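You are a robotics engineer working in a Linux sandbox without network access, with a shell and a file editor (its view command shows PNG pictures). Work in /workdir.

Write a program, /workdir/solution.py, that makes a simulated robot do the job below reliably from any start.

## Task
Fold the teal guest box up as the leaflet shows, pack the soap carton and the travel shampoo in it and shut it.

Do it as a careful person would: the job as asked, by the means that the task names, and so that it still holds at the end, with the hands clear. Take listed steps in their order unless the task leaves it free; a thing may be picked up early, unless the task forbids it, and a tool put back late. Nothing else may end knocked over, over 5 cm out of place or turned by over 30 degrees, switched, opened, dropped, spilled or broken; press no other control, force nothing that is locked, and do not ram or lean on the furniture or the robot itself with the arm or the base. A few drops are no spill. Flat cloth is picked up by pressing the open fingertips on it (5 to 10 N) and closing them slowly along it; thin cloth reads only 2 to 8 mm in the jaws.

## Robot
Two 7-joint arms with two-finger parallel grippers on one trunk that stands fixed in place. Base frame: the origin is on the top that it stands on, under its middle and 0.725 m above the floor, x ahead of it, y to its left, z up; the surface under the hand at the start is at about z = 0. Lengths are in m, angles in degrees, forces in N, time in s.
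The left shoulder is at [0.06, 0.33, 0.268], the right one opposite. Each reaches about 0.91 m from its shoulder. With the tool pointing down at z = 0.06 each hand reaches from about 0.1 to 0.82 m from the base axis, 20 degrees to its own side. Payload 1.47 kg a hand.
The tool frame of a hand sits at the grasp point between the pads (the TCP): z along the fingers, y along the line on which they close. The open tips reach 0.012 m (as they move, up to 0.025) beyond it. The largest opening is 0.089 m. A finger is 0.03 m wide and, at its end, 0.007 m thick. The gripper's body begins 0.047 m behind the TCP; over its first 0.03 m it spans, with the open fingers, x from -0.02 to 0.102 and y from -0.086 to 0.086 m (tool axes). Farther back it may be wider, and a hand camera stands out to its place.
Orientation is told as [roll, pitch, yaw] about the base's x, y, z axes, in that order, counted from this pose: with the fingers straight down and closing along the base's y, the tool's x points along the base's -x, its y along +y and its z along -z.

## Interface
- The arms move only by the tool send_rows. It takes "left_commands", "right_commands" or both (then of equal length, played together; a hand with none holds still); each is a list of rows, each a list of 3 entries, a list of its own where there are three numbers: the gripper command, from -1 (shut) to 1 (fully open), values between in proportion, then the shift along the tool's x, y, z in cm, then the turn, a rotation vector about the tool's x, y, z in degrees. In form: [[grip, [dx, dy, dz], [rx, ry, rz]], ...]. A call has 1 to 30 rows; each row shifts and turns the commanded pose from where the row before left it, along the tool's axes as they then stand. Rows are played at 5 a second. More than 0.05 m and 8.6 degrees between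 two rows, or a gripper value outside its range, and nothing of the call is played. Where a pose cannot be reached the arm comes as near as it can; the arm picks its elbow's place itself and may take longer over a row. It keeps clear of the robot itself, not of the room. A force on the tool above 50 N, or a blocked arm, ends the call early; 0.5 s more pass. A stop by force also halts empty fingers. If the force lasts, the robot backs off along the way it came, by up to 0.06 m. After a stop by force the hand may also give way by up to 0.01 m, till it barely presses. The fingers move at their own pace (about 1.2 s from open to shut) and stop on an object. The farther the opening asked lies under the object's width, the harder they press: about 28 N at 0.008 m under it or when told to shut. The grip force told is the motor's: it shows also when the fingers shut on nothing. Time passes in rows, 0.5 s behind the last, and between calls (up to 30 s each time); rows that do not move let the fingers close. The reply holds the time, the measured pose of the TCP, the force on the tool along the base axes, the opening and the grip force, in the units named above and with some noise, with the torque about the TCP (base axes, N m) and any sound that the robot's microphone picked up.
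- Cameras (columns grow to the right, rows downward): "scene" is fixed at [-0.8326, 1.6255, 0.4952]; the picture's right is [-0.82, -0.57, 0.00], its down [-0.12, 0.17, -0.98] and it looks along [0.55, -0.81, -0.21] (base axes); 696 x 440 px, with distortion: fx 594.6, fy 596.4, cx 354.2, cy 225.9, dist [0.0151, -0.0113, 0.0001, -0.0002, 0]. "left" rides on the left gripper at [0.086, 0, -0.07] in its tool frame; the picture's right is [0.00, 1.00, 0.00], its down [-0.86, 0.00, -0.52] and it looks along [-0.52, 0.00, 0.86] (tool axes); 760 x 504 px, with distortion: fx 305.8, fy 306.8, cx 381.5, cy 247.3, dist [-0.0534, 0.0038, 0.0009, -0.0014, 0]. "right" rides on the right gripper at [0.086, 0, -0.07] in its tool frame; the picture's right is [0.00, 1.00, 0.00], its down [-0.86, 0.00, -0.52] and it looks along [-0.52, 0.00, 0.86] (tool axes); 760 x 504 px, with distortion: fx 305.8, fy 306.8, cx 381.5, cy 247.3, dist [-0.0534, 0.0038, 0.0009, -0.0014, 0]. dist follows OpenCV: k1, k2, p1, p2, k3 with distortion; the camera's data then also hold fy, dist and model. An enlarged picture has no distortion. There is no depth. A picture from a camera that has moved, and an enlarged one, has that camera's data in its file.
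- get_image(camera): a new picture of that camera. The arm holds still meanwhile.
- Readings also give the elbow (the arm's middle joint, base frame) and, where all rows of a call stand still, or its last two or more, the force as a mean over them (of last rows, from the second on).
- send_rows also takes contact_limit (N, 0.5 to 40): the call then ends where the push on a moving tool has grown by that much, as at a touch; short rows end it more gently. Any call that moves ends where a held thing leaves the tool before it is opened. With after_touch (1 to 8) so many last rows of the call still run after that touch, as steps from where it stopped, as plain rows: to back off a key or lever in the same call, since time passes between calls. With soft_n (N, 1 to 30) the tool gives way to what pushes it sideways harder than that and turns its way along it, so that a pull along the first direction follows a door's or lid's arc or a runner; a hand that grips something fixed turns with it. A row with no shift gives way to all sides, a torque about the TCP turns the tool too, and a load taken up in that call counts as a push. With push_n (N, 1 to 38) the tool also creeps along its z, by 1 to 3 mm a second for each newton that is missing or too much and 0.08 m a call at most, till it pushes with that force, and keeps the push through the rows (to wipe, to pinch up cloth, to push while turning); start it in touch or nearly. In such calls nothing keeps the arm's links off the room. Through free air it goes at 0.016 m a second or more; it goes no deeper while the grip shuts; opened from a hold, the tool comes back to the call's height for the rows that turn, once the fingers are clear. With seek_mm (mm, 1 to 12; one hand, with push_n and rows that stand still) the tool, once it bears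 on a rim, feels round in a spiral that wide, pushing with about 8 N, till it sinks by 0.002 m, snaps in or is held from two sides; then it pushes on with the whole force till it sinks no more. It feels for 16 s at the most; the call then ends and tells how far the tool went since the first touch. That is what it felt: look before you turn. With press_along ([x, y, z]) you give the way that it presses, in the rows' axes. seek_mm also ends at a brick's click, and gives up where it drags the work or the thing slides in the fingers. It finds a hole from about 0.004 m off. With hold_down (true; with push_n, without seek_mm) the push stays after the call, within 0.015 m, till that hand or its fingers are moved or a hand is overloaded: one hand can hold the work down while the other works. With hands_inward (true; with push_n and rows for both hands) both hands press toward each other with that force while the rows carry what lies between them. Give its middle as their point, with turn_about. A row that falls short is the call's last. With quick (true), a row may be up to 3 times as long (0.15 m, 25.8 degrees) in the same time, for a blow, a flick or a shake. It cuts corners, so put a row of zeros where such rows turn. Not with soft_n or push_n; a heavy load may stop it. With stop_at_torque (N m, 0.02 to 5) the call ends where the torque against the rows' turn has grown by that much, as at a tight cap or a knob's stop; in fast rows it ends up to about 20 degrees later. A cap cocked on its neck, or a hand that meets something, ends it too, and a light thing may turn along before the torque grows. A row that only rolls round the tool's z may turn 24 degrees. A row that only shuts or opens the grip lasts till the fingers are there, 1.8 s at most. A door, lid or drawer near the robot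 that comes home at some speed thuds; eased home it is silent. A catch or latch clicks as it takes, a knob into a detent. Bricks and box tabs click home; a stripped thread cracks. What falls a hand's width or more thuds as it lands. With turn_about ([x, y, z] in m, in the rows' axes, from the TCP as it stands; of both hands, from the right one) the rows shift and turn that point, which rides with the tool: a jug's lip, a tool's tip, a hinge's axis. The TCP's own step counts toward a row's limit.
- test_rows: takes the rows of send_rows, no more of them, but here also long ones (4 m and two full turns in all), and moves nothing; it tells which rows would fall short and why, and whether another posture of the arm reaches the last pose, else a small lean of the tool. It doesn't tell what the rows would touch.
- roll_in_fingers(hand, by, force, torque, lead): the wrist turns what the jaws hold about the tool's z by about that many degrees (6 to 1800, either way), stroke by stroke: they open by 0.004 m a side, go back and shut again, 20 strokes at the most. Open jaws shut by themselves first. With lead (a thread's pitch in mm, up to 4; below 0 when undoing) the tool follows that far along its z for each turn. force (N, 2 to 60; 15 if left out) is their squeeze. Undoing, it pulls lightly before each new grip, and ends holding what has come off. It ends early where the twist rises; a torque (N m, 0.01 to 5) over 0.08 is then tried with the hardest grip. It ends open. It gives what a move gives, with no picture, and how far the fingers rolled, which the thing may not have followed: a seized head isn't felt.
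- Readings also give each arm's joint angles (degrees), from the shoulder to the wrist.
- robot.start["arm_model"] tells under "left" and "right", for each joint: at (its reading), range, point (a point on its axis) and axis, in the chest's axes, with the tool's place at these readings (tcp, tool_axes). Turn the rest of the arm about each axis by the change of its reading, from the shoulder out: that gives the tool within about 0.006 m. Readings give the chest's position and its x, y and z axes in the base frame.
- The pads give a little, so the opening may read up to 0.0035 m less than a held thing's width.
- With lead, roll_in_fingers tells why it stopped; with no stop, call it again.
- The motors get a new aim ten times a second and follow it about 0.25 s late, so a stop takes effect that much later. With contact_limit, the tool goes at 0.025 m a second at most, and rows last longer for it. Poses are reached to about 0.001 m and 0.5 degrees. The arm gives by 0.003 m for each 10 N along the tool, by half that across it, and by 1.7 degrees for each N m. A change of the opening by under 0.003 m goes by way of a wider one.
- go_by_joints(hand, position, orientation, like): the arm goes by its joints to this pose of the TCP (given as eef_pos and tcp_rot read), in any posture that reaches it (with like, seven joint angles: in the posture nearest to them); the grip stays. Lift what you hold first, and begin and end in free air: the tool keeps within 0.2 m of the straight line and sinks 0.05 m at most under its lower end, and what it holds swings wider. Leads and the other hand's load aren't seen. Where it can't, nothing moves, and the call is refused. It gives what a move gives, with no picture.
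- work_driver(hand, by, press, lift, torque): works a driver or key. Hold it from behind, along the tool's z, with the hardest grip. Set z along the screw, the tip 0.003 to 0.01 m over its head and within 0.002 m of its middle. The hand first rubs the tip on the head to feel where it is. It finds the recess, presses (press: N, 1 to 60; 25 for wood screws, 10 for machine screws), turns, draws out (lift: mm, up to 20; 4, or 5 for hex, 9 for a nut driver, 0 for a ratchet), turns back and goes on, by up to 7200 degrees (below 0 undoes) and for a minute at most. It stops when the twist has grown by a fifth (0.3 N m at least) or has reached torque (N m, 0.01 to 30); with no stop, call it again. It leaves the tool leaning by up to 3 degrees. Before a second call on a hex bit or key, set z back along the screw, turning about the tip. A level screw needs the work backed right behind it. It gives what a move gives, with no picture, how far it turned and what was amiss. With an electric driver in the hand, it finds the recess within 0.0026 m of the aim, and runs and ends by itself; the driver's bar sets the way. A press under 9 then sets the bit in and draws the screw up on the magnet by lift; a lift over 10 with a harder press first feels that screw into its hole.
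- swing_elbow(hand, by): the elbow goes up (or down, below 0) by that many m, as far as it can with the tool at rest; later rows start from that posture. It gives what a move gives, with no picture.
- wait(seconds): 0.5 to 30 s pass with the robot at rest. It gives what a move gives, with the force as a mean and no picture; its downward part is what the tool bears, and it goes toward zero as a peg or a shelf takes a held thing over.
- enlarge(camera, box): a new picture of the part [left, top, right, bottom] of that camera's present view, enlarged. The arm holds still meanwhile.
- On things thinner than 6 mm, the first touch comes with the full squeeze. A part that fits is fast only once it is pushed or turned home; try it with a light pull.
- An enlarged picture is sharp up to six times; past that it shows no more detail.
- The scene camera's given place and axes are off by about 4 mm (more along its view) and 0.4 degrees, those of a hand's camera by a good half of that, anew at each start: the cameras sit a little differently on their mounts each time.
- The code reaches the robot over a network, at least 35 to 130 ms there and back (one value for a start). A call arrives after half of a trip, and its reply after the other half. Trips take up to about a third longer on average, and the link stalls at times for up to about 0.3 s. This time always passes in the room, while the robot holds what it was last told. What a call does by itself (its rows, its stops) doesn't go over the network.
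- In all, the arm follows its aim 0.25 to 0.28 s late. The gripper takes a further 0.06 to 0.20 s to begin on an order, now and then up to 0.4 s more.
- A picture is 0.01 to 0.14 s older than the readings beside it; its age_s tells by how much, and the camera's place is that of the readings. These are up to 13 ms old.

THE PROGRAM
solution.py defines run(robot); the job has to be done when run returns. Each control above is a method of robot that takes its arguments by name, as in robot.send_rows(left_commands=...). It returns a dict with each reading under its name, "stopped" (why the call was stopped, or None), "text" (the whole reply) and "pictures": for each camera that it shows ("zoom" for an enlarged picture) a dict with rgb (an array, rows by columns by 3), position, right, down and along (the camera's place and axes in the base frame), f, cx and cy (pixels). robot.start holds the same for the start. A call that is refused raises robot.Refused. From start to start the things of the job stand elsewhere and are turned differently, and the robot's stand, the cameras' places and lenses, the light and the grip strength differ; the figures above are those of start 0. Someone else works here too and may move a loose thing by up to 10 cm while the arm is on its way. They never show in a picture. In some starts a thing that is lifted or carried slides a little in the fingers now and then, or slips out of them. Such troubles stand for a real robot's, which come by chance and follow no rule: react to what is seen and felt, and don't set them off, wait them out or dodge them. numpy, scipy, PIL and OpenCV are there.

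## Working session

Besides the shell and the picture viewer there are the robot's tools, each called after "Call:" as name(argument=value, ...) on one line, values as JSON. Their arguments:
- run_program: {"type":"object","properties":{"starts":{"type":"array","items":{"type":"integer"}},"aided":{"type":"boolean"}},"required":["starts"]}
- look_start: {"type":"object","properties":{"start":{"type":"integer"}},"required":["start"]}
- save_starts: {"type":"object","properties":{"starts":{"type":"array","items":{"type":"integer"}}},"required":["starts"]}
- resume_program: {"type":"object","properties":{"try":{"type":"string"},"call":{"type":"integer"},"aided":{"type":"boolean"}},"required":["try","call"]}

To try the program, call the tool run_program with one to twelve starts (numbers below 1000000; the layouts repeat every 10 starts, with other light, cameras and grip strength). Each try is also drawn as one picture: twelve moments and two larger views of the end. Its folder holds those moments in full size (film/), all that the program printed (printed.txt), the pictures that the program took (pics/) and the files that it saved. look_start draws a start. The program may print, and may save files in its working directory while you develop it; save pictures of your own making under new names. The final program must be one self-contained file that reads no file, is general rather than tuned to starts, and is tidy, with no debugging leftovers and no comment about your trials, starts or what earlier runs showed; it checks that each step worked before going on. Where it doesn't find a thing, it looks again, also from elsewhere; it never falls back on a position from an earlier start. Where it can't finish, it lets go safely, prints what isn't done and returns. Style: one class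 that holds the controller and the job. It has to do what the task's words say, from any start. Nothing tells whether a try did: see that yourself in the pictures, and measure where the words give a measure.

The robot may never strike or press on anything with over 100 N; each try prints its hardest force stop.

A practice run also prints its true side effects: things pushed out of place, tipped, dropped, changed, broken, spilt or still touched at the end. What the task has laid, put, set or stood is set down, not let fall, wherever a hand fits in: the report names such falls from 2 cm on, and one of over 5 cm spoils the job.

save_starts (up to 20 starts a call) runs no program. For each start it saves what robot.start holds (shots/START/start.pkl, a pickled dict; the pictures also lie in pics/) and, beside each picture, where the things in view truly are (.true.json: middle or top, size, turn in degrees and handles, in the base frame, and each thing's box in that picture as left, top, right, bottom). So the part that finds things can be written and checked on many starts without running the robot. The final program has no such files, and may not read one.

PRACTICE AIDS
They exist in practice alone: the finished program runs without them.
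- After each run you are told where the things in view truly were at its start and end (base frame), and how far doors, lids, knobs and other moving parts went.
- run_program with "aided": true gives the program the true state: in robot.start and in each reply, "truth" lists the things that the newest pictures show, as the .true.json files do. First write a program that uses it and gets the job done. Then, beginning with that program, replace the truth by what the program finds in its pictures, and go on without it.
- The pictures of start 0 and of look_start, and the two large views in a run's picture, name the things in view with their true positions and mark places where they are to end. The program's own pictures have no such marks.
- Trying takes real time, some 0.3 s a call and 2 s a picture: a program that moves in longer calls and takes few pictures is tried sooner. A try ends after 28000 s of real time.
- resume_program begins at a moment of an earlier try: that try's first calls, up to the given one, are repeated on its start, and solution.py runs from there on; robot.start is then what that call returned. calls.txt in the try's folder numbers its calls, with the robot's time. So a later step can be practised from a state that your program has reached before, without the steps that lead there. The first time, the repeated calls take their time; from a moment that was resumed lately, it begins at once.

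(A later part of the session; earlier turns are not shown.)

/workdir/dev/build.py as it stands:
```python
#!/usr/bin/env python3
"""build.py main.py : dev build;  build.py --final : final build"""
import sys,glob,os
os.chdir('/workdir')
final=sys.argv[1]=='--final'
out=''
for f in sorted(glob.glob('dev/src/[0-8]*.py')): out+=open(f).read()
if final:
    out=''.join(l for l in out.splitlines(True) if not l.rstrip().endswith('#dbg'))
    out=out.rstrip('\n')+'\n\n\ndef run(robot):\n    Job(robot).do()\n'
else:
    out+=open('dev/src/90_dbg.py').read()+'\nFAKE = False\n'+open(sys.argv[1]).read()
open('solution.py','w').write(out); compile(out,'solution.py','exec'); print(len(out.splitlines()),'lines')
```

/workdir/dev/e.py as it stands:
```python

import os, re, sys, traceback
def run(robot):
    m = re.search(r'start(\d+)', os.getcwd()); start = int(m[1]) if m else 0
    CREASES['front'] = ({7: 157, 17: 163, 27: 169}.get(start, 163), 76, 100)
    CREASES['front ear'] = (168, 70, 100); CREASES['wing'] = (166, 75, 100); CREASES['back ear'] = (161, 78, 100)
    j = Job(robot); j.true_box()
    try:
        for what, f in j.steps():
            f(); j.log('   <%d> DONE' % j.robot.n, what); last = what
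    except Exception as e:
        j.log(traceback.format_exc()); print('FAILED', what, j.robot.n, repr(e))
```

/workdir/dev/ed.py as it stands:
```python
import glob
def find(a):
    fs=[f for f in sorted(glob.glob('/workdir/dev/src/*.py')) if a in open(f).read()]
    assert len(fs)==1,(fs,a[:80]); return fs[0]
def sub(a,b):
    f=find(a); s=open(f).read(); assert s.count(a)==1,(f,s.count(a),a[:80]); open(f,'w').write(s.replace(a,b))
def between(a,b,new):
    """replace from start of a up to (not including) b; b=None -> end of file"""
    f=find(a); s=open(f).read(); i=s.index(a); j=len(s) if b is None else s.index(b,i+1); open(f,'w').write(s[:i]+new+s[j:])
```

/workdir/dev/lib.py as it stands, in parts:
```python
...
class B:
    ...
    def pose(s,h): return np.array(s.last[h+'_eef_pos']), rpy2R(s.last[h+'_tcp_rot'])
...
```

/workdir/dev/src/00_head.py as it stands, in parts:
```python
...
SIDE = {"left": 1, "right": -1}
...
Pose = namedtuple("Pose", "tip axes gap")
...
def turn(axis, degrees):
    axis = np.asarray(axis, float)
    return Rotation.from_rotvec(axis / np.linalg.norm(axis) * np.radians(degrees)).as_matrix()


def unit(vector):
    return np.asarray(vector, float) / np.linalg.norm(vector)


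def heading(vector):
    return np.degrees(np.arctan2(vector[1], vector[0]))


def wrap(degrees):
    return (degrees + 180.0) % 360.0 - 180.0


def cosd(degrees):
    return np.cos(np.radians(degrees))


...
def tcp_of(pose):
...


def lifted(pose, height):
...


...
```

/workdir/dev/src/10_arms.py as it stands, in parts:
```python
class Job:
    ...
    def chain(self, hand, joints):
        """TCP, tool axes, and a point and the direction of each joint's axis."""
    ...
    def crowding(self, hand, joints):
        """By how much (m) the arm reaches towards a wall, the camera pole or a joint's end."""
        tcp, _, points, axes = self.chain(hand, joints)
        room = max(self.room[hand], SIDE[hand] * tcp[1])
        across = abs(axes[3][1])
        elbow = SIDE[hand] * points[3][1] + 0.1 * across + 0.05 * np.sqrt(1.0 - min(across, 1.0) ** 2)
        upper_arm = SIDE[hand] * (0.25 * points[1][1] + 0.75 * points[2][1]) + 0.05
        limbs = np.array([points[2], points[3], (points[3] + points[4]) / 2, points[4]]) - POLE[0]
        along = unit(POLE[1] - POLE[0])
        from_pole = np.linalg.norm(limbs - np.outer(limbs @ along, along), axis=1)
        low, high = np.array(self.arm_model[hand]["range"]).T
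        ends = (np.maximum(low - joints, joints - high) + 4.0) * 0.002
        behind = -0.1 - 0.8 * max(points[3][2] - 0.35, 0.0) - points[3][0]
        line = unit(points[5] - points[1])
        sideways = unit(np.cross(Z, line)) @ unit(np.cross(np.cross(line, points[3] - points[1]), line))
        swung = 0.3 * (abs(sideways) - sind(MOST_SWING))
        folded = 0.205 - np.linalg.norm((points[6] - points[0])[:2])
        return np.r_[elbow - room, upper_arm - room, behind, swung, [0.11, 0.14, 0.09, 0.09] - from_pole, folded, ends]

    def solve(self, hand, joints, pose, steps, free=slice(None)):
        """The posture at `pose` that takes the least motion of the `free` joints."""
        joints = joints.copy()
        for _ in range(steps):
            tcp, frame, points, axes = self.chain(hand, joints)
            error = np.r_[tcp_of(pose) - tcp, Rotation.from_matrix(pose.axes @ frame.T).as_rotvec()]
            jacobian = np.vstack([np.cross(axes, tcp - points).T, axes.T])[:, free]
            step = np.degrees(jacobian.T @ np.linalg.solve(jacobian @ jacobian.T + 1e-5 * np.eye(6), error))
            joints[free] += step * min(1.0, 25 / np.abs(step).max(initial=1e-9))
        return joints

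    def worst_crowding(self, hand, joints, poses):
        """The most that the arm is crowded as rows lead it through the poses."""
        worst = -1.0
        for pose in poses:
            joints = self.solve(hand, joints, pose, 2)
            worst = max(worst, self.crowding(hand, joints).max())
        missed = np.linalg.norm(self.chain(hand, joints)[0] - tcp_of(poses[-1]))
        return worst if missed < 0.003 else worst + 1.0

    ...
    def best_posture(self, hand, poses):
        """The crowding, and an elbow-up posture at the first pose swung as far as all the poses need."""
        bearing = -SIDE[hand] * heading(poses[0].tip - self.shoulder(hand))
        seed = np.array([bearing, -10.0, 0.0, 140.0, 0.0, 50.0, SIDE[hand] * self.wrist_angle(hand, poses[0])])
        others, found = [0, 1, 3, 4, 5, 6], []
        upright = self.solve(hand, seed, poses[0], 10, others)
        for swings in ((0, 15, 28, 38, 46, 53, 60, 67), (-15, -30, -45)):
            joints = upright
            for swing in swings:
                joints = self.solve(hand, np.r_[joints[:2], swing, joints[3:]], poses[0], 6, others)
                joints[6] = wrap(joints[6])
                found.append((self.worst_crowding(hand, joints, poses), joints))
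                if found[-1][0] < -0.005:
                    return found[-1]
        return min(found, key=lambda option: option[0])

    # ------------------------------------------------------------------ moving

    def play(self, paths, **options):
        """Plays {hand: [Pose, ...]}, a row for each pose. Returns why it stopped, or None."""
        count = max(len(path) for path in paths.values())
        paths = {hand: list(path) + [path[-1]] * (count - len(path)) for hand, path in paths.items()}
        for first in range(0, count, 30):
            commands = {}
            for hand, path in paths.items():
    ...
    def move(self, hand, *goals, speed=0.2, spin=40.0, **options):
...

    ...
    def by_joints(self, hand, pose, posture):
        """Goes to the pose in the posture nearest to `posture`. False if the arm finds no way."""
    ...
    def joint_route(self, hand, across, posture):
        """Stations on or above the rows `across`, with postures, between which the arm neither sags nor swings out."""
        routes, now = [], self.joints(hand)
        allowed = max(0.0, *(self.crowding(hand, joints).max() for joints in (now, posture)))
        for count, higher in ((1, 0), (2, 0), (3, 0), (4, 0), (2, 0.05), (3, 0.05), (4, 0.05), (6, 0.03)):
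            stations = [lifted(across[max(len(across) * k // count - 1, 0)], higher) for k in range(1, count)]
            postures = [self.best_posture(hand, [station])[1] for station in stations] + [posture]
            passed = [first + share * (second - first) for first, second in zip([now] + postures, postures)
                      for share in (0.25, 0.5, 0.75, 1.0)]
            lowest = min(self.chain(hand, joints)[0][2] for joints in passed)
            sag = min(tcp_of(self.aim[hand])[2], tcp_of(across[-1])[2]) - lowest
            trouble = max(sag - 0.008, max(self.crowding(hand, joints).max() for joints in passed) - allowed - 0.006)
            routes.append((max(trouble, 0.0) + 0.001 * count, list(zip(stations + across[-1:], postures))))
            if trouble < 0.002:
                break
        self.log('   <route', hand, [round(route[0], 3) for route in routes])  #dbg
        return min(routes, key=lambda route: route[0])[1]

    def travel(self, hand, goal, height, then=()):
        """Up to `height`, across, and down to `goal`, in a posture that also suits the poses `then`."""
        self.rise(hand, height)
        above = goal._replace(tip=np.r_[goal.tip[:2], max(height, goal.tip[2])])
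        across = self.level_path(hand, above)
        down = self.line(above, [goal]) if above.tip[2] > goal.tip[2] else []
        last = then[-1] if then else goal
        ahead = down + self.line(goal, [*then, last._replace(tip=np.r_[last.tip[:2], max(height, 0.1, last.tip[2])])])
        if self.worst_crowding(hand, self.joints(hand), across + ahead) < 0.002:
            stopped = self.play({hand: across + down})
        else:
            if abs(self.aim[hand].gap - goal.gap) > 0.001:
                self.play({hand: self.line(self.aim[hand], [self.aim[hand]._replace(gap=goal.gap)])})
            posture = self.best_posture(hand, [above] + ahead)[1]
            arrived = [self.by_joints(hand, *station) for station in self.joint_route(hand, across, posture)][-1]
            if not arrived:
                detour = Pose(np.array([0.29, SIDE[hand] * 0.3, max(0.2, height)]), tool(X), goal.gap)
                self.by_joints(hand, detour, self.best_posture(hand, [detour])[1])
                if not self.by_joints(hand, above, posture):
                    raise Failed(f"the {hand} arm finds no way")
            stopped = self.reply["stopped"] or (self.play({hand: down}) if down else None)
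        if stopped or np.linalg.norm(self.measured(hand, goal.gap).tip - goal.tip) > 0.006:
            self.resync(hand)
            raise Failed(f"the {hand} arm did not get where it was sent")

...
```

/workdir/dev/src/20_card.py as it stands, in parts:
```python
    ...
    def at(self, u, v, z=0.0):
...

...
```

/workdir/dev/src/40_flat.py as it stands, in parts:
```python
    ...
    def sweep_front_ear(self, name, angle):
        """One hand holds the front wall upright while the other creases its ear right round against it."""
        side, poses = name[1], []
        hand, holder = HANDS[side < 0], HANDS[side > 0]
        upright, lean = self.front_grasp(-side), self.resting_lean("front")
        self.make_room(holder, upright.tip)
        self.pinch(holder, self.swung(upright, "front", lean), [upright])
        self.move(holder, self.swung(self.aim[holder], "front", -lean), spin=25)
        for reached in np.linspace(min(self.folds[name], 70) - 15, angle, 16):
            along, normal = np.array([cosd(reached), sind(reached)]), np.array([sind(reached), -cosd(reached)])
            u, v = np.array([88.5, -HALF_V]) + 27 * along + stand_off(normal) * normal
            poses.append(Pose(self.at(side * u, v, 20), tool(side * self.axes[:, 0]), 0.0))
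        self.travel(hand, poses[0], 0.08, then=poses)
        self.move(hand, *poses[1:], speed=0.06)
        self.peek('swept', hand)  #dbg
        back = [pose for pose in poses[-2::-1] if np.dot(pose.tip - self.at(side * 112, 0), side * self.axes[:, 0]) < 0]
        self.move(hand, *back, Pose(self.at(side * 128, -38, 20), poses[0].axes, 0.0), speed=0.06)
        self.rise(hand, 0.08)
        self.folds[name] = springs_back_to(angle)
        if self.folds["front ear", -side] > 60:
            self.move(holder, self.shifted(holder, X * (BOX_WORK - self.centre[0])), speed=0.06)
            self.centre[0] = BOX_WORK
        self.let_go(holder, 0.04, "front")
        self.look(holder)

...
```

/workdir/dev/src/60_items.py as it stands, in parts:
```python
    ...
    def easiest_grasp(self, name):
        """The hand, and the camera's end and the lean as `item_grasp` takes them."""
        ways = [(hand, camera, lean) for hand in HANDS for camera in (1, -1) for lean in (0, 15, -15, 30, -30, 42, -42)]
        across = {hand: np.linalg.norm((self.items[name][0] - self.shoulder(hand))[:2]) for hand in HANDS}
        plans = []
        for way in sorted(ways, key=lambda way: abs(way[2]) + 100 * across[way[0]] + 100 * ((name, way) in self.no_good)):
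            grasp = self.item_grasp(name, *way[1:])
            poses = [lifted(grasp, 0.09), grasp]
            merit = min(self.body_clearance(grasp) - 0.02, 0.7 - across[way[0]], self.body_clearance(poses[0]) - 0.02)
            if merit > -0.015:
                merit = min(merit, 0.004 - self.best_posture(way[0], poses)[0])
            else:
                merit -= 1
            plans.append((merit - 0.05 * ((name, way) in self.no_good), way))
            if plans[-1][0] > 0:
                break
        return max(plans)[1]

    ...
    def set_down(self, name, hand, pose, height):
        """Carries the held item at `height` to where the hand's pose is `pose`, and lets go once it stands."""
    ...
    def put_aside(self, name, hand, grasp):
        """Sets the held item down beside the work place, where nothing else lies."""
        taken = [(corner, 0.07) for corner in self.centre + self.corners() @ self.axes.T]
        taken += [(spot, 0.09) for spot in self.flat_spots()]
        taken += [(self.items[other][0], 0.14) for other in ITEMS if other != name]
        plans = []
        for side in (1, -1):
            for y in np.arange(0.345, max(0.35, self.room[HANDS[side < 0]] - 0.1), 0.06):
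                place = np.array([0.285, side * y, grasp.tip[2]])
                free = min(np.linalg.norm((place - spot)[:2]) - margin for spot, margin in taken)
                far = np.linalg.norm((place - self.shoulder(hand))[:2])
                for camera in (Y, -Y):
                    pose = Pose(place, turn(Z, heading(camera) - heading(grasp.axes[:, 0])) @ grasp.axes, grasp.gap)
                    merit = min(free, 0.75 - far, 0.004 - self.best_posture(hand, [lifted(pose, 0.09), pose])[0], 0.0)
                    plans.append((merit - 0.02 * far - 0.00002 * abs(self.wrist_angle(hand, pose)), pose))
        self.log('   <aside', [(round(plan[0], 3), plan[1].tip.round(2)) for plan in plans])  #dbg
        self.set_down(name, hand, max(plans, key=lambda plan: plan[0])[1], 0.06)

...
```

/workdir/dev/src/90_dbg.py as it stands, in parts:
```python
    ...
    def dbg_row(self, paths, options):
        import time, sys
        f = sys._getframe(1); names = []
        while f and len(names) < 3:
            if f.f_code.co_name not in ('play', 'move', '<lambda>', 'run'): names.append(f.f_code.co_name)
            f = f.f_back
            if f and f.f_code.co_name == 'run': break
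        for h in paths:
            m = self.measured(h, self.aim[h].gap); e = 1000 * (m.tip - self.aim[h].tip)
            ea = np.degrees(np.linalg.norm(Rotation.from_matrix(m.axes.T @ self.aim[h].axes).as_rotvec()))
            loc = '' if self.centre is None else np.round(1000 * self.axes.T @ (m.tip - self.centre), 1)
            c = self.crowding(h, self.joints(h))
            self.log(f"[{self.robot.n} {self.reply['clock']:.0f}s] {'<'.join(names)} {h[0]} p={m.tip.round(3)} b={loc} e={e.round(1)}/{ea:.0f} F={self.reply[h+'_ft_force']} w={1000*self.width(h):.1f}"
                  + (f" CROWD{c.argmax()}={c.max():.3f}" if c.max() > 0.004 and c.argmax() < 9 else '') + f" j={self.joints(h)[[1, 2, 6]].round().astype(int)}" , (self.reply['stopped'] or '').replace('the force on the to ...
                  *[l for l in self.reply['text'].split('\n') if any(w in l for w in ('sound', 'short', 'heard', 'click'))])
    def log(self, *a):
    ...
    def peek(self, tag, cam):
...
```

```bash
cd /workdir/dev; cp -r src src_033b; python3 - <<'EOF'
from ed import *
between("    def solve(","    def worst_crowding",'''    def solve(self, hand, joints, pose, steps, aside=None):
        """The posture at `pose` that takes the least motion, or has the elbow `aside` m out of the arm's plane."""
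        for _ in range(steps):
            tcp, frame, points, axes = self.chain(hand, joints)
            error = np.r_[tcp_of(pose) - tcp, Rotation.from_matrix(pose.axes @ frame.T).as_rotvec()]
            jacobian = np.vstack([np.cross(axes, tcp - points).T, axes.T])
            if aside is not None:
                inward = SIDE[hand] * unit(np.cross(points[5] - points[1], Z))
                error = np.r_[error, aside - inward @ (points[3] - points[1])]
                jacobian = np.vstack([jacobian, np.cross(axes, points[3] - points) @ inward * (np.arange(7) < 3)])
            step = np.degrees(jacobian.T @ np.linalg.solve(jacobian @ jacobian.T + 1e-5 * np.eye(len(error)), error))
            joints = joints + step * min(1.0, 25 / np.abs(step).max(initial=1e-9))
        return joints

''')
between("        others, found = [0, 1, 3, 4, 5, 6], []","    # ------------------------------------------------------------------ moving",'''        upright, found = self.solve(hand, seed, poses[0], 10, 0.0), []
        for offsets in ((0.0, 0.03, 0.06, 0.09, 0.12, 0.15, 0.18), (-0.04, -0.08, -0.12)):
            joints = upright
            for aside in offsets:
                joints = self.solve(hand, joints, poses[0], 6, aside)
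                joints[6] = wrap(joints[6])
                found.append((self.worst_crowding(hand, joints, poses), joints))
                if found[-1][0] < -0.005:
                    return found[-1]
        return min(found, key=lambda option: option[0])

''')
between("        for count, higher in ((1, 0)","            passed = [first",'''        for count, anew in ((1, False), (2, False), (2, True), (3, False), (3, True), (5, False), (5, True)):
            stations = [lifted(across[max(len(across) * k // count - 1, 0)], 0.01) for k in range(1, count)]
            postures = [self.best_posture(hand, [station])[1] if anew else
                        self.solve(hand, now + (posture - now) * (k + 1) / count, station, 6)
                        for k, station in enumerate(stations)] + [posture]
''')
sub("""        self.travel(hand, poses[0], 0.08, then=poses)
        self.move(hand, *poses[1:], speed=0.06)
        self.peek('swept', hand)  #dbg
        back = [pose for pose in poses[-2::-1] if np.dot(pose.tip - self.at(side * 112, 0), side * self.axes[:, 0]) < 0]
        self.move(hand, *back, Pose(self.at(side * 128, -38, 20), poses[0].axes, 0.0), speed=0.06)
""","""        back = [pose for pose in poses[-2::-1] if np.dot(pose.tip - self.at(side * 112, 0), side * self.axes[:, 0]) < 0]
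        back.append(Pose(self.at(side * 128, -38, 20), poses[0].axes, 0.0))
        self.travel(hand, poses[0], 0.08, then=poses + back)
        self.move(hand, *poses[1:], speed=0.06)
        self.peek('swept', hand)  #dbg
        self.move(hand, *back, speed=0.06)
""")
sub("[round(route[0], 3) for route in routes]","[round(float(route[0]), 3) for route in routes]")
sub("        self.log('   <aside', [(round(plan[0], 3), plan[1].tip.round(2)) for plan in plans])  #dbg\n","")
EOF
cd /workdir; python3 dev/build.py dev/e.py; (TH=0.012 python3 dev/fake.py 7 0 1 2 3 > /tmp/f1.txt 2>&1 &  TH=0.012 python3 dev/fake.py 4 5 6 8 9 > /tmp/f2.txt 2>&1; wait); cat /tmp/f1.txt /tmp/f2.txt | grep -v 'dist -0.01' | cut -c1-200 | head -70;  grep -h '<route' /tmp/fake?/log.txt | awk 'length>50'
```

```text
1260 lines
== 7 t= 19 41 79 147 280 387 451 513 559 calls 277
   <pick soap right 1 42 <carry left 0.0088 4 <pick soap right 1 0 <pick shampoo left 1 -15 <pick shampoo left 1 0 drags 0
== 0 t= 26 49 185 259 379 484 544 611 652 calls 331
   <pick shampoo right 1 -15 <carry left -0.011599999999999989 22 <carry left 0.0088 4 <pick soap left 1 0 <pick shampoo right 1 0 drags 1
     rise<travel<park r crowd0 0.020
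     travel<park<make_room r crowd0 0.021
     travel<hold_down<fold_flap l dip 0.097
== 1 t= 22 43 95 161 296 401 448 512 552 calls 281
   <pick soap left -1 0 <carry left 0.0085 5 <pick soap left 1 0 <pick shampoo left 1 0 drags 1
     travel<hold_down<fold_flap hands -dist -0.008
== 2 t= 21 40 86 157 292 403 474 536 576 calls 294
   <pick soap right 1 -30 <carry left 0.0085 5 <pick soap right 1 0 <pick shampoo left 1 30 <pick shampoo left 1 0 drags 0
     travel<hold_down<fold_flap hands -dist -0.008
     travel<pinch<raise_back l dip 0.044
== 3 t= 26 49 157 225 344 450 494 557 597 calls 306
   <pick soap right -1 0 <carry left -0.011300000000000004 21 <carry left 0.0088 4 <pick soap right 1 0 <pick shampoo right 1 0 drags 0
== 4 t= 25 57 96 165 300 406 469 533 573 calls 289
   <pick shampoo left 1 15 <carry left 0.007000000000000001 10 <pick soap left 1 -15 <pick soap left 1 0 <pick shampoo left 1 0 drags 0
== 5 t= 23 46 150 218 336 443 486 550 590 calls 303
   <pick shampoo right -1 0 <carry left -0.011300000000000004 21 <carry left 0.0088 4 <pick soap right 1 0 <pick shampoo right 1 0 drags 0
== 6 t= 27 50 88 160 293 399 461 523 563 calls 290
   <pick soap left 1 42 <carry left 0.007600000000000001 8 <pick soap right 1 0 <pick shampoo right 1 -15 <pick shampoo right 1 0 drags 0
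     travel<set_down<put_aside hands -dist -0.001
     touch_down<set_down<put_aside hands -dist -0.001
     set_gap<set_down<put_aside hands -dist -0.003
     rise<set_down<put_aside hands -dist -0.001
     travel<fold_flap<raise_a_handle hands -dist -0.001
     fold_flap<raise_a_handle<crease_front_wall l crowd0 0.046
     let_go<carry<bring_to hands -dist -0.007
     rise<travel<park hands -dist -0.007
== 8 t= 22 42 149 217 335 443 512 573 613 calls 316
   <pick soap left 1 15 <carry left -0.011300000000000046 21 <carry left 0.0088 4 <pick soap left 1 0 <pick shampoo right 1 42 <pick shampoo right 1 0 drags 0
== 9 t= 23 23 105 173 308 414 481 544 584 calls 295
   <carry left 0.0082 6 <pick soap left 1 15 <pick soap left 1 0 <pick shampoo left 1 0 drags 3
     travel<park<make_room r dip 0.062
   <route left [0.025, 0.027, 0.031, 0.011, 0.03, 0.005]
   <route left [0.105, 0.109, 0.094, 0.08, 0.093, 0.08, 0.094]
   <route right [0.029, 0.026, 0.012, 0.028, 0.003]
   <route right [0.018, 0.028, 0.021, 0.024, 0.008, 0.027, 0.005]
   <route right [0.032, 0.032, 0.013, 0.034, 0.003]
   <route left [0.065, 0.054, 0.043, 0.051, 0.04, 0.06, 0.039]
   <route right [0.016, 0.027, 0.02, 0.022, 0.005, 0.025, 0.005]
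   <route right [0.031, 0.031, 0.011, 0.033, 0.003]
   <route left [0.04, 0.05, 0.024, 0.056, 0.015, 0.063, 0.005]
   <route left [0.016, 0.032, 0.02, 0.029, 0.005, 0.031, 0.005]
   <route right [0.062, 0.059, 0.058, 0.057, 0.056, 0.078, 0.057]
```

```bash
cd /workdir; sed -i 's/self.joints(h)\[\[1, 2, 6\]\].round().astype(int)/self.joints(h).round().astype(int)/' dev/src/90_dbg.py; python3 dev/build.py dev/e.py; (python3 dev/fake.py 0 6 >/dev/null & python3 dev/fake.py 9 2 > /dev/null; wait); for p in "0 0.105" "9 0.062" "2 0.065"; do set -- $p; grep "route.*\[$2" -B3 -A5 /tmp/fake$1/log.txt | sed 's/ b=\[[^]]*\] e=[^F]*F=\[[^]]*\]//' | cut -c1-170; echo; done; grep 'CROWD0=0.0[2-9]' -B3 /tmp/fake6/log.txt | sed 's/ b=\[[^]]*\] e=[^F]*F=\[[^]]*\]//' | cut -c1-170; grep 'put_aside' /tmp/fake6/log.txt | sed 's/ b=\[[^]]*\] e=[^F]*F=\[[^]]*\]//' | cut -c1-170 | head -5
```

```text
1260 lines
[65 140s] travel<park<make_room l p=[0.29 0.25 0.12] w=50.0 j=[-132   47  150  166  -25   60  130] 
[66 143s] travel<fold_flap<once r p=[0.328 0.045 0.076] w=2.0 j=[  6  14  49 128 -15  43  65] 
[67 144s] travel<hold_down<fold_flap l p=[0.29 0.25 0.12] w=2.0 j=[-132   48  150  166  -25   60  130] 
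   <route left [0.105, 0.109, 0.094, 0.08, 0.093, 0.08, 0.094]
[68 146s] by_joints<travel<hold_down l p=[0.268 0.204 0.124] w=2.0 j=[-111   52  142  164  -32   65  148] 
[69 147s] by_joints<travel<hold_down l p=[0.236 0.162 0.118] w=2.0 j=[-97  53 140 165 -35  65 162] 
[70 150s] by_joints<travel<hold_down l p=[0.199 0.127 0.112] w=2.0 j=[ 16 -52  42 165  36  63 117] 
[71 152s] by_joints<travel<hold_down l p=[0.169 0.086 0.106] w=2.0 j=[ 42 -37  26 164  19  52 141] 
[72 154s] by_joints<travel<hold_down l p=[0.138 0.045 0.09 ] w=2.0 j=[ 75 -24   0 161   0  43 165] 

[16 38s] touch_down<drag<raise_a_handle r p=[ 0.196  0.143 -0.003] w=89.0 j=[ 25  40  51 120 -47  42 151] 
[17 44s] drag<raise_a_handle<repeat r p=[ 0.167  0.028 -0.008] w=89.0 j=[  8  24  59 146 -46  29 152] 
[18 45s] rise<drag<raise_a_handle r p=[0.167 0.028 0.1  ] w=89.0 j=[-39  19 112 145 -25  45 138] 
   <route right [0.062, 0.059, 0.058, 0.057, 0.056, 0.078, 0.057]
[19 47s] by_joints<travel<park r p=[ 0.204 -0.055  0.116] w=89.0 j=[ 10 -36  53 155  36  54  93] 
[20 48s] by_joints<travel<park r p=[ 0.241 -0.139  0.122] w=89.0 j=[  2 -48  46 162  37  61  89] 
[21 50s] by_joints<travel<park r p=[ 0.29 -0.25  0.12] w=89.0 j=[ -7 -45  29 167  24  57  90] 
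   <route left [0.001]
[22 53s] by_joints<travel<drag l p=[0.178 0.132 0.102] w=89.0 j=[ 23 -52  42 170  38  60  76] 

[151 292s] rise<crease_side_flaps<go r p=[ 0.29  -0.207  0.08 ] w=2.0 j=[ -9 -39  42 166  33  50  93] 
[152 293s] rise<travel<pinch l p=[0.29  0.021 0.087] w=2.0 j=[-89   7 142 144  -6  41 148] 
[153 295s] travel<pinch<raise_back l p=[0.29  0.021 0.087] w=35.0 j=[-89   7 142 144  -6  41 148] 
   <route left [0.065, 0.054, 0.043, 0.051, 0.04, 0.06, 0.039]
[154 298s] by_joints<travel<pinch l p=[0.272 0.04  0.097] w=35.0 j=[ 53 -11   0 148   1  43  88] 
[155 300s] by_joints<travel<pinch l p=[0.254 0.058 0.097] w=35.0 j=[ 54 -15   0 152   2  45  35] 
[156 302s] by_joints<travel<pinch l p=[0.236 0.077 0.097] w=35.0 j=[ 56 -20   0 155  -1  47 -15] 
[157 304s] by_joints<travel<pinch l p=[0.218 0.095 0.097] w=35.0 j=[ 59 -27   0 161  -5  47 -64] 
[158 306s] by_joints<travel<pinch l p=[0.199 0.114 0.087] w=35.0 j=[  60  -36    0  170   -6   44 -115] 

[35 74s] lever<fold_flap<once l p=[ 0.273 -0.01   0.048] w=2.0 j=[-45 -13 105 142  22  37  89] 
[36 76s] lever<fold_flap<once l p=[0.302 0.022 0.041] w=2.0 j=[-51 -11 105 144  19  35  85] 
[37 77s] fold_flap<once<repeat l p=[0.3   0.019 0.006] w=2.0 j=[-65 -18 121 144  32  31  76] 
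[38 83s] fold_flap<once<repeat l p=[0.159 0.012 0.01 ] w=2.0 CROWD0=0.020 j=[-36  21  91 163 -11  14 112] 
[20 45s] travel<set_down<put_aside l p=[ 0.285 -0.345  0.06 ] w=50.0 j=[ 56  41  21 100  58   2 100] 
[21 47s] touch_down<set_down<put_aside l p=[ 0.285 -0.345  0.009] w=50.0 j=[50 50 30 97 60 -5 91] 
[22 49s] set_gap<set_down<put_aside l p=[ 0.285 -0.345  0.009] w=58.0 j=[51 51 30 97 60 -5 91] 
[23 50s] rise<set_down<put_aside l p=[ 0.285 -0.345  0.1  ] w=58.0 j=[ 62  36  13 101  56   7 106] 
[233 438s] travel<set_down<put_aside r p=[ 0.285 -0.345  0.06 ] w=40.0 j=[ -8 -37  23 175  -2  43 101] 
```

```bash
cd /workdir/dev; python3 - <<'EOF'
from ed import *
sub("""                joints[6] = wrap(joints[6])
""","""                if abs(joints[2]) > 90:
                    joints = joints * [1, -1, 1, 1, 1, 1, 1] + [180, 0, 180, 0, 0, 0, 0]
                joints[::2] = wrap(joints[::2])
""")
sub("""        return np.r_[elbow - room, upper_arm - room, behind, swung, [0.11, 0.14, 0.09, 0.09] - from_pole, folded, ends]
""","""        twisted = 0.0003 * (abs(joints[2]) - 90)
        return np.r_[elbow - room, upper_arm - room, behind, swung, [0.11, 0.14, 0.09, 0.09] - from_pole, folded, twisted, ends]
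""")
between("        plans = []\n        for side in (1, -1):\n            for y in np.arange(0.345","        self.set_down(name, hand, max(plans",'''        plans = []
        for y in np.arange(0.345, max(0.35, self.room[hand] - 0.1), 0.06):
            for bearing in (90, -90, 50, -50):
                place = np.array([0.29 - 0.015 * cosd(bearing), SIDE[hand] * y, grasp.tip[2]])
                pose = Pose(place, turn(Z, bearing - heading(grasp.axes[:, 0])) @ grasp.axes, grasp.gap)
                free = min(np.linalg.norm((place - spot)[:2]) - margin for spot, margin in taken)
                crowding = self.best_posture(hand, [lifted(pose, 0.05), pose, lifted(pose, 0.09)])[0]
                plans.append((min(free, 0.0) - max(crowding, 0.0) - 0.02 * y - 0.005 * cosd(bearing), pose))
''')
sub("""            arrived = [self.by_joints(hand, *station) for station in self.joint_route(hand, across, posture)][-1]
""","""            sag, route = self.joint_route(hand, across, posture)
            if sag > 0.02 and height < 0.15:
                return self.travel(hand, goal, height + max(sag, 0.04), then)
            arrived = [self.by_joints(hand, *station) for station in route][-1]
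""")
sub("""routes.append((max(trouble, 0.0) + 0.001 * count, list(zip(""","""routes.append((max(trouble, 0.0) + 0.001 * count, sag, list(zip(""")
sub("return min(routes, key=lambda route: route[0])[1]","return min(routes, key=lambda route: route[0])[1:]")
sub("between which the arm neither sags nor swings out.","between which the arm sags and swings out least.")
EOF
cd /workdir; python3 dev/build.py dev/e.py; (TH=0.012 python3 dev/fake.py 7 0 1 2 3 > /tmp/f1.txt 2>&1 &  TH=0.012 python3 dev/fake.py 4 5 6 8 9 > /tmp/f2.txt 2>&1; wait); cat /tmp/f1.txt /tmp/f2.txt | grep -v 'dist -0.01\|<pick' | cut -c1-200 | head -70;  grep -h '<route' /tmp/fake?/log.txt | awk 'length>60'
```

```text
1264 lines
== 7 t= 19 37 79 144 277 384 453 513 559 calls 277
== 0 t= 26 49 172 246 367 473 531 599 639 calls 322
     rise<travel<park r crowd0 0.020
     travel<park<make_room r crowd0 0.021
== 1 t= 22 43 94 161 296 402 449 512 552 calls 282
     travel<hold_down<fold_flap hands -dist -0.008
== 2 t= 21 40 86 161 297 403 474 535 575 calls 292
== 3 t= 26 52 171 238 357 467 511 574 614 calls 316
== 4 t= 25 57 96 172 307 413 479 542 582 calls 292
== 5 t= 23 48 162 228 348 457 502 565 605 calls 311
== 6 t= 27 46 89 162 296 406 482 543 583 calls 297
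     let_go<carry<bring_to hands -dist -0.007
     rise<travel<park hands -dist -0.007
== 8 t= 22 42 155 221 341 451 515 577 617 calls 322
== 9 t= 23 23 109 177 313 418 482 544 585 calls 298
   <route right [0.017, 0.027, 0.02, 0.023, 0.007, 0.025, 0.005]
   <route left [0.04, 0.05, 0.024, 0.056, 0.015, 0.063, 0.005]
   <route left [0.017, 0.04, 0.012, 0.042, 0.006, 0.051, 0.005]
   <route left [0.017, 0.04, 0.012, 0.042, 0.007, 0.051, 0.005]
   <route left [0.017, 0.04, 0.012, 0.043, 0.007, 0.051, 0.005]
   <route right [0.041, 0.058, 0.031, 0.052, 0.014, 0.06, 0.005]
```

```bash
cd /workdir; sed -i 's/{7: 157, 17: 163, 27: 169}.get(start, 163)/{7: 151, 17: 157, 27: 169, 2: 157, 0: 160, 3: 157, 9: 160, 8: 154}.get(start, 163)/' dev/e.py; python3 dev/build.py dev/e.py
```

```text
1264 lines
```

Call:
run_program(starts=[7,17,27,0,1,2,3,4,6,9], aided=true)

```text
start 7: the program ran to its end; ended at 455 s after 281 calls; force stops 2, the hardest at 56 N; side effects: guestbox right inner is still touched; picture: runs/034_start7/film.png
truly, at the start (base frame, m): teal guest box middle [0.161, -0.031, 0.001], turned 97.0 degrees; soap carton middle [0.205, -0.251, 0.014], turned 101.0 degrees; teal guest box inside top [0.157, -0.031, 0.002], turned 97.0 degrees; travel shampoo middle [0.242, 0.413, 0.011], turned 156.0 degrees; teal guest box left front ear middle [0.26, -0.134, 0.001], turned to -0.0 degrees (shut 90.0, open 0.0); teal guest box right front ear middle [0.233, 0.093, 0.001], turned to -0.0 degrees (shut 90.0, open 0.0); teal guest box front wall middle [0.248, -0.021, 0.001], turned to 0.0 degrees (shut 90.0, open 0.0); teal guest box left wall top middle [0.178, -0.181, 0.001], turned to -0.0 degrees (shut 90.0, open 0.0); teal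 guest box left outer wall middle [0.175, -0.15, 0.001], turned to 0.0 degrees (shut 90.0, open 0.0); teal guest box left inner wall middle [0.182, -0.212, 0.001], turned to -0.0 degrees (shut 90.0, open 0.0); teal guest box right inner wall middle [0.14, 0.15, 0.001], turned to -0.0 degrees (shut 90.0, open 0.0); teal guest box right wall top middle [0.144, 0.119, 0.001], turned to -0.0 degrees (shut 90.0, open 0.0); teal guest box right outer wall middle [0.147, 0.088, 0.001], turned to -0.0 degrees (shut 90.0, open 0.0); teal guest box left back ear middle [0.089, -0.154, 0.001], turned to -0.0 degrees (shut 90.0, open 0.0)
truly, at the end (base frame, m): teal guest box middle [0.301, -0.051, 0.001], turned 92.0 degrees; soap carton middle [0.29, -0.341, 0.012], turned 90.0 degrees; teal guest box inside top [0.297, -0.051, 0.002], turned 92.0 degrees; travel shampoo middle [0.242, 0.413, 0.011], turned 156.0 degrees; teal guest box right inner wall middle [0.296, 0.099, 0.033], turned to 40.4 degrees (shut 90.0, open 0.0); teal guest box right wall top middle [0.296, 0.099, 0.003], turned to 52.9 degrees (shut 90.0, open 0.0); teal guest box right front ear middle [0.335, 0.042, 0.032], turned to 81.2 degrees (shut 90.0, open 0.0); teal guest box right outer wall middle [0.297, 0.069, 0.001], turned to -0.0 degrees (shut 90.0, open 0.0); teal guest box left front ear middle [0.341, -0.14, 0.032], turned to 87.1 degrees (shut 90.0, open 0.0); teal guest box left back ear middle [0.243, -0.144, 0.039], turned to 85.0 degrees (shut 90.0, open 0.0); teal guest box right back ear middle [0.237, 0.036, 0.039], turned to 88.7 degrees (shut 90.0, open 0.0); teal guest box left inner wall middle [0.306, -0.204, 0.03], turned to 82.4 degrees (shut 90.0, open 0.0); teal guest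 box left outer wall middle [0.305, -0.171, 0.001], turned to 0.1 degrees (shut 90.0, open 0.0); teal guest box left wall top middle [0.306, -0.202, 0.001], turned to 8.0 degrees (shut 90.0, open 0.0); teal guest box front wall middle [0.364, -0.049, 0.029], turned to 81.9 degrees (shut 90.0, open 0.0); teal guest box back wall middle [0.221, -0.054, 0.02], turned to 41.9 degrees (shut 90.0, open 0.0)
truly, parts that move: teal guest box left front ear turns from 90 (shut) to 0 (open) degrees: -0 at the start, -25.7 to 171.1 on the way, 87.1 at the end; teal guest box right front ear turns from 90 (shut) to 0 (open) degrees: -0 at the start, -25.7 to 167.1 on the way, 81.2 at the end; teal guest box front wall turns from 90 (shut) to 0 (open) degrees: 0 at the start, 0 to 149.4 on the way, 81.9 at the end; teal guest box left wall top turns from 90 (shut) to 0 (open) degrees: -0 at the start, -0 to 23.1 on the way, 8 at the end; teal guest box left outer wall turns from 90 (shut) to 0 (open) degrees: 0 at the start, -0.1 to 0.5 on the way, 0.1 at the end; teal guest box left inner wall turns from 90 (shut) to 0 (open) degrees: -0 at the start, -0 to 155.7 on the way, 82.4 at the end; teal guest box right inner wall turns from 90 (shut) to 0 (open) degrees: -0 at the start, -0 to 155.9 on the way, 40.4 at the end; teal guest box right wall top turns from 90 (shut) to 0 (open) degrees: -0 at the start, -0.1 to 97.3 on the way, 52.9 at the end
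[31 60s] hold_down<fold_flap<once r p=[ 0.152 -0.05   0.002] .6, -0.4, 1.2] w=0.1 j=[  0 -20  81 162  44  30 130] row 3 (right hand): the force on the tool passed its limit at 50 N 
NO LOCK
[273 444s] set_up_walls l p=[0.294 0.098 0.056] b=[90.  -3.3 .5, -0.2, 2.6] w=31.3 j=[  4   2  33 141  12  55  31] row 6 (left hand): the force on the tool passed its limit at 56 N 
FAILED set up and lock the walls 281 Failed('the box is not where it was')

start 17: the program ran to its end; ended at 402 s after 251 calls; force stops 1, the hardest at 57 N; side effects: guestbox flap is still touched; guestbox right inner is still touched; picture: runs/034_start17/film.png
truly, at the start (base frame, m): teal guest box middle [0.161, -0.031, 0.001], turned 97.0 degrees; soap carton middle [0.205, -0.251, 0.014], turned 101.0 degrees; teal guest box inside top [0.157, -0.031, 0.002], turned 97.0 degrees; travel shampoo middle [0.242, 0.413, 0.011], turned 156.0 degrees; teal guest box left front ear middle [0.26, -0.134, 0.001], turned to -0.0 degrees (shut 90.0, open 0.0); teal guest box front wall middle [0.248, -0.021, 0.001], turned to 0.0 degrees (shut 90.0, open 0.0); teal guest box left outer wall middle [0.175, -0.15, 0.001], turned to 0.0 degrees (shut 90.0, open 0.0); teal guest box left wall top middle [0.178, -0.181, 0.001], turned to -0.0 degrees (shut 90.0, open 0.0); teal guest box left inner wall middle [0.182, -0.212, 0.001], turned to -0.0 degrees (shut 90.0, open 0.0); teal guest box right front ear middle [0.233, 0.093, 0.001], turned to -0.0 degrees (shut 90.0, open 0.0); teal guest box right inner wall middle [0.14, 0.15, 0.001], turned to -0.0 degrees (shut 90.0, open 0.0); teal guest box left back ear middle [0.089, -0.154, 0.001], turned to -0.0 degrees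 (shut 90.0, open 0.0); teal guest box right wall top middle [0.144, 0.119, 0.001], turned to -0.0 degrees (shut 90.0, open 0.0); teal guest box right outer wall middle [0.147, 0.088, 0.001], turned to -0.0 degrees (shut 90.0, open 0.0); teal guest box back wall middle [0.074, -0.041, 0.001], turned to -0.0 degrees (shut 90.0, open 0.0)
truly, at the end (base frame, m): teal guest box middle [0.289, -0.014, 0.001], turned 91.0 degrees; soap carton middle [0.289, -0.343, 0.012], turned 90.0 degrees; teal guest box inside top [0.285, -0.014, 0.002], turned 91.0 degrees; travel shampoo middle [0.242, 0.413, 0.011], turned 156.0 degrees; teal guest box right inner wall middle [0.287, 0.116, 0.041], turned to 79.3 degrees (shut 90.0, open 0.0); teal guest box right front ear middle [0.327, 0.083, 0.033], turned to 72.6 degrees (shut 90.0, open 0.0); teal guest box right wall top middle [0.287, 0.134, 0.018], turned to 38.2 degrees (shut 90.0, open 0.0); teal guest box right outer wall middle [0.287, 0.105, 0.009], turned to 15.4 degrees (shut 90.0, open 0.0); teal guest box right back ear middle [0.232, 0.075, 0.039], turned to 86.9 degrees (shut 90.0, open 0.0); teal guest box left inner wall middle [0.291, -0.168, 0.03], turned to 82.1 degrees (shut 90.0, open 0.0); teal guest box left front ear middle [0.328, -0.103, 0.033], turned to 87.4 degrees (shut 90.0, open 0.0); teal guest box left back ear middle [0.234, -0.105, 0.039], turned to 84.8 degrees (shut 90.0, open 0.0); teal guest box left outer wall middle [0.29, -0.134, 0.001], turned to 0.2 degrees (shut 90.0, open 0.0); teal guest box left wall top middle [0.291, -0.165, 0.001], turned to 5.8 degrees (shut 90.0, open 0.0); teal guest box front wall middle [0.353, -0.013, 0.029], turned to 78.7 degrees (shut 90.0,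 open 0.0); teal guest box back wall middle [0.212, -0.015, 0.024], turned to 51.0 degrees (shut 90.0, open 0.0)
truly, parts that move: teal guest box left front ear turns from 90 (shut) to 0 (open) degrees: -0 at the start, -27.7 to 170.9 on the way, 87.4 at the end; teal guest box front wall turns from 90 (shut) to 0 (open) degrees: 0 at the start, 0 to 150.6 on the way, 78.7 at the end; teal guest box left outer wall turns from 90 (shut) to 0 (open) degrees: 0 at the start, 0 to 6.7 on the way, 0.2 at the end; teal guest box left wall top turns from 90 (shut) to 0 (open) degrees: -0 at the start, -0.2 to 19.2 on the way, 5.8 at the end; teal guest box left inner wall turns from 90 (shut) to 0 (open) degrees: -0 at the start, -0 to 156 on the way, 82.1 at the end; teal guest box right front ear turns from 90 (shut) to 0 (open) degrees: -0 at the start, -27.7 to 168.3 on the way, 72.6 at the end; teal guest box right inner wall turns from 90 (shut) to 0 (open) degrees: -0 at the start, -0 to 155.9 on the way, 79.3 at the end; teal guest box left back ear turns from 90 (shut) to 0 (open) degrees: -0 at the start, -0 to 161.9 on the way, 84.8 at the end
NO LOCK
[243 392s] set_up_walls l p=[0.288 0.099 0.06 ] b=[90.3 -3.3 1.5, 2.3, 7.3] w=30.6 j=[-13   0  50 142  14  55  30] row 6 (left hand): the force on the tool passed its limit at 57 N 
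FAILED set up and lock the walls 251 Failed('the box is not where it was')

start 27: the program ran to its end; ended at 412 s after 256 calls; force stops 1, the hardest at 58 N; side effects: guestbox flap is still touched; guestbox right inner is still touched; picture: runs/034_start27/film.png
truly, at the start (base frame, m): teal guest box middle [0.161, -0.031, 0.001], turned 97.0 degrees; soap carton middle [0.205, -0.251, 0.014], turned 101.0 degrees; teal guest box inside top [0.157, -0.031, 0.002], turned 97.0 degrees; travel shampoo middle [0.242, 0.413, 0.011], turned 156.0 degrees; teal guest box left front ear middle [0.26, -0.134, 0.001], turned to -0.0 degrees (shut 90.0, open 0.0); teal guest box right front ear middle [0.233, 0.093, 0.001], turned to -0.0 degrees (shut 90.0, open 0.0); teal guest box front wall middle [0.248, -0.021, 0.001], turned to 0.0 degrees (shut 90.0, open 0.0); teal guest box left wall top middle [0.178, -0.181, 0.001], turned to -0.0 degrees (shut 90.0, open 0.0); teal guest box left outer wall middle [0.175, -0.15, 0.001], turned to 0.0 degrees (shut 90.0, open 0.0); teal guest box left inner wall middle [0.182, -0.212, 0.001], turned to -0.0 degrees (shut 90.0, open 0.0); teal guest box right wall top middle [0.144, 0.119, 0.001], turned to -0.0 degrees (shut 90.0, open 0.0); teal guest box right outer wall middle [0.147, 0.088, 0.001], turned to -0.0 degrees (shut 90.0, open 0.0); teal guest box right inner wall middle [0.14, 0.15, 0.001], turned to -0.0 degrees (shut 90.0, open 0.0); teal guest box left back ear middle [0.089, -0.154, 0.001], turned to -0.0 degrees (shut 90.0, open 0.0); teal guest box right back ear middle [0.063, 0.073, 0.001], turned to -0.0 degrees (shut 90.0, open 0.0)
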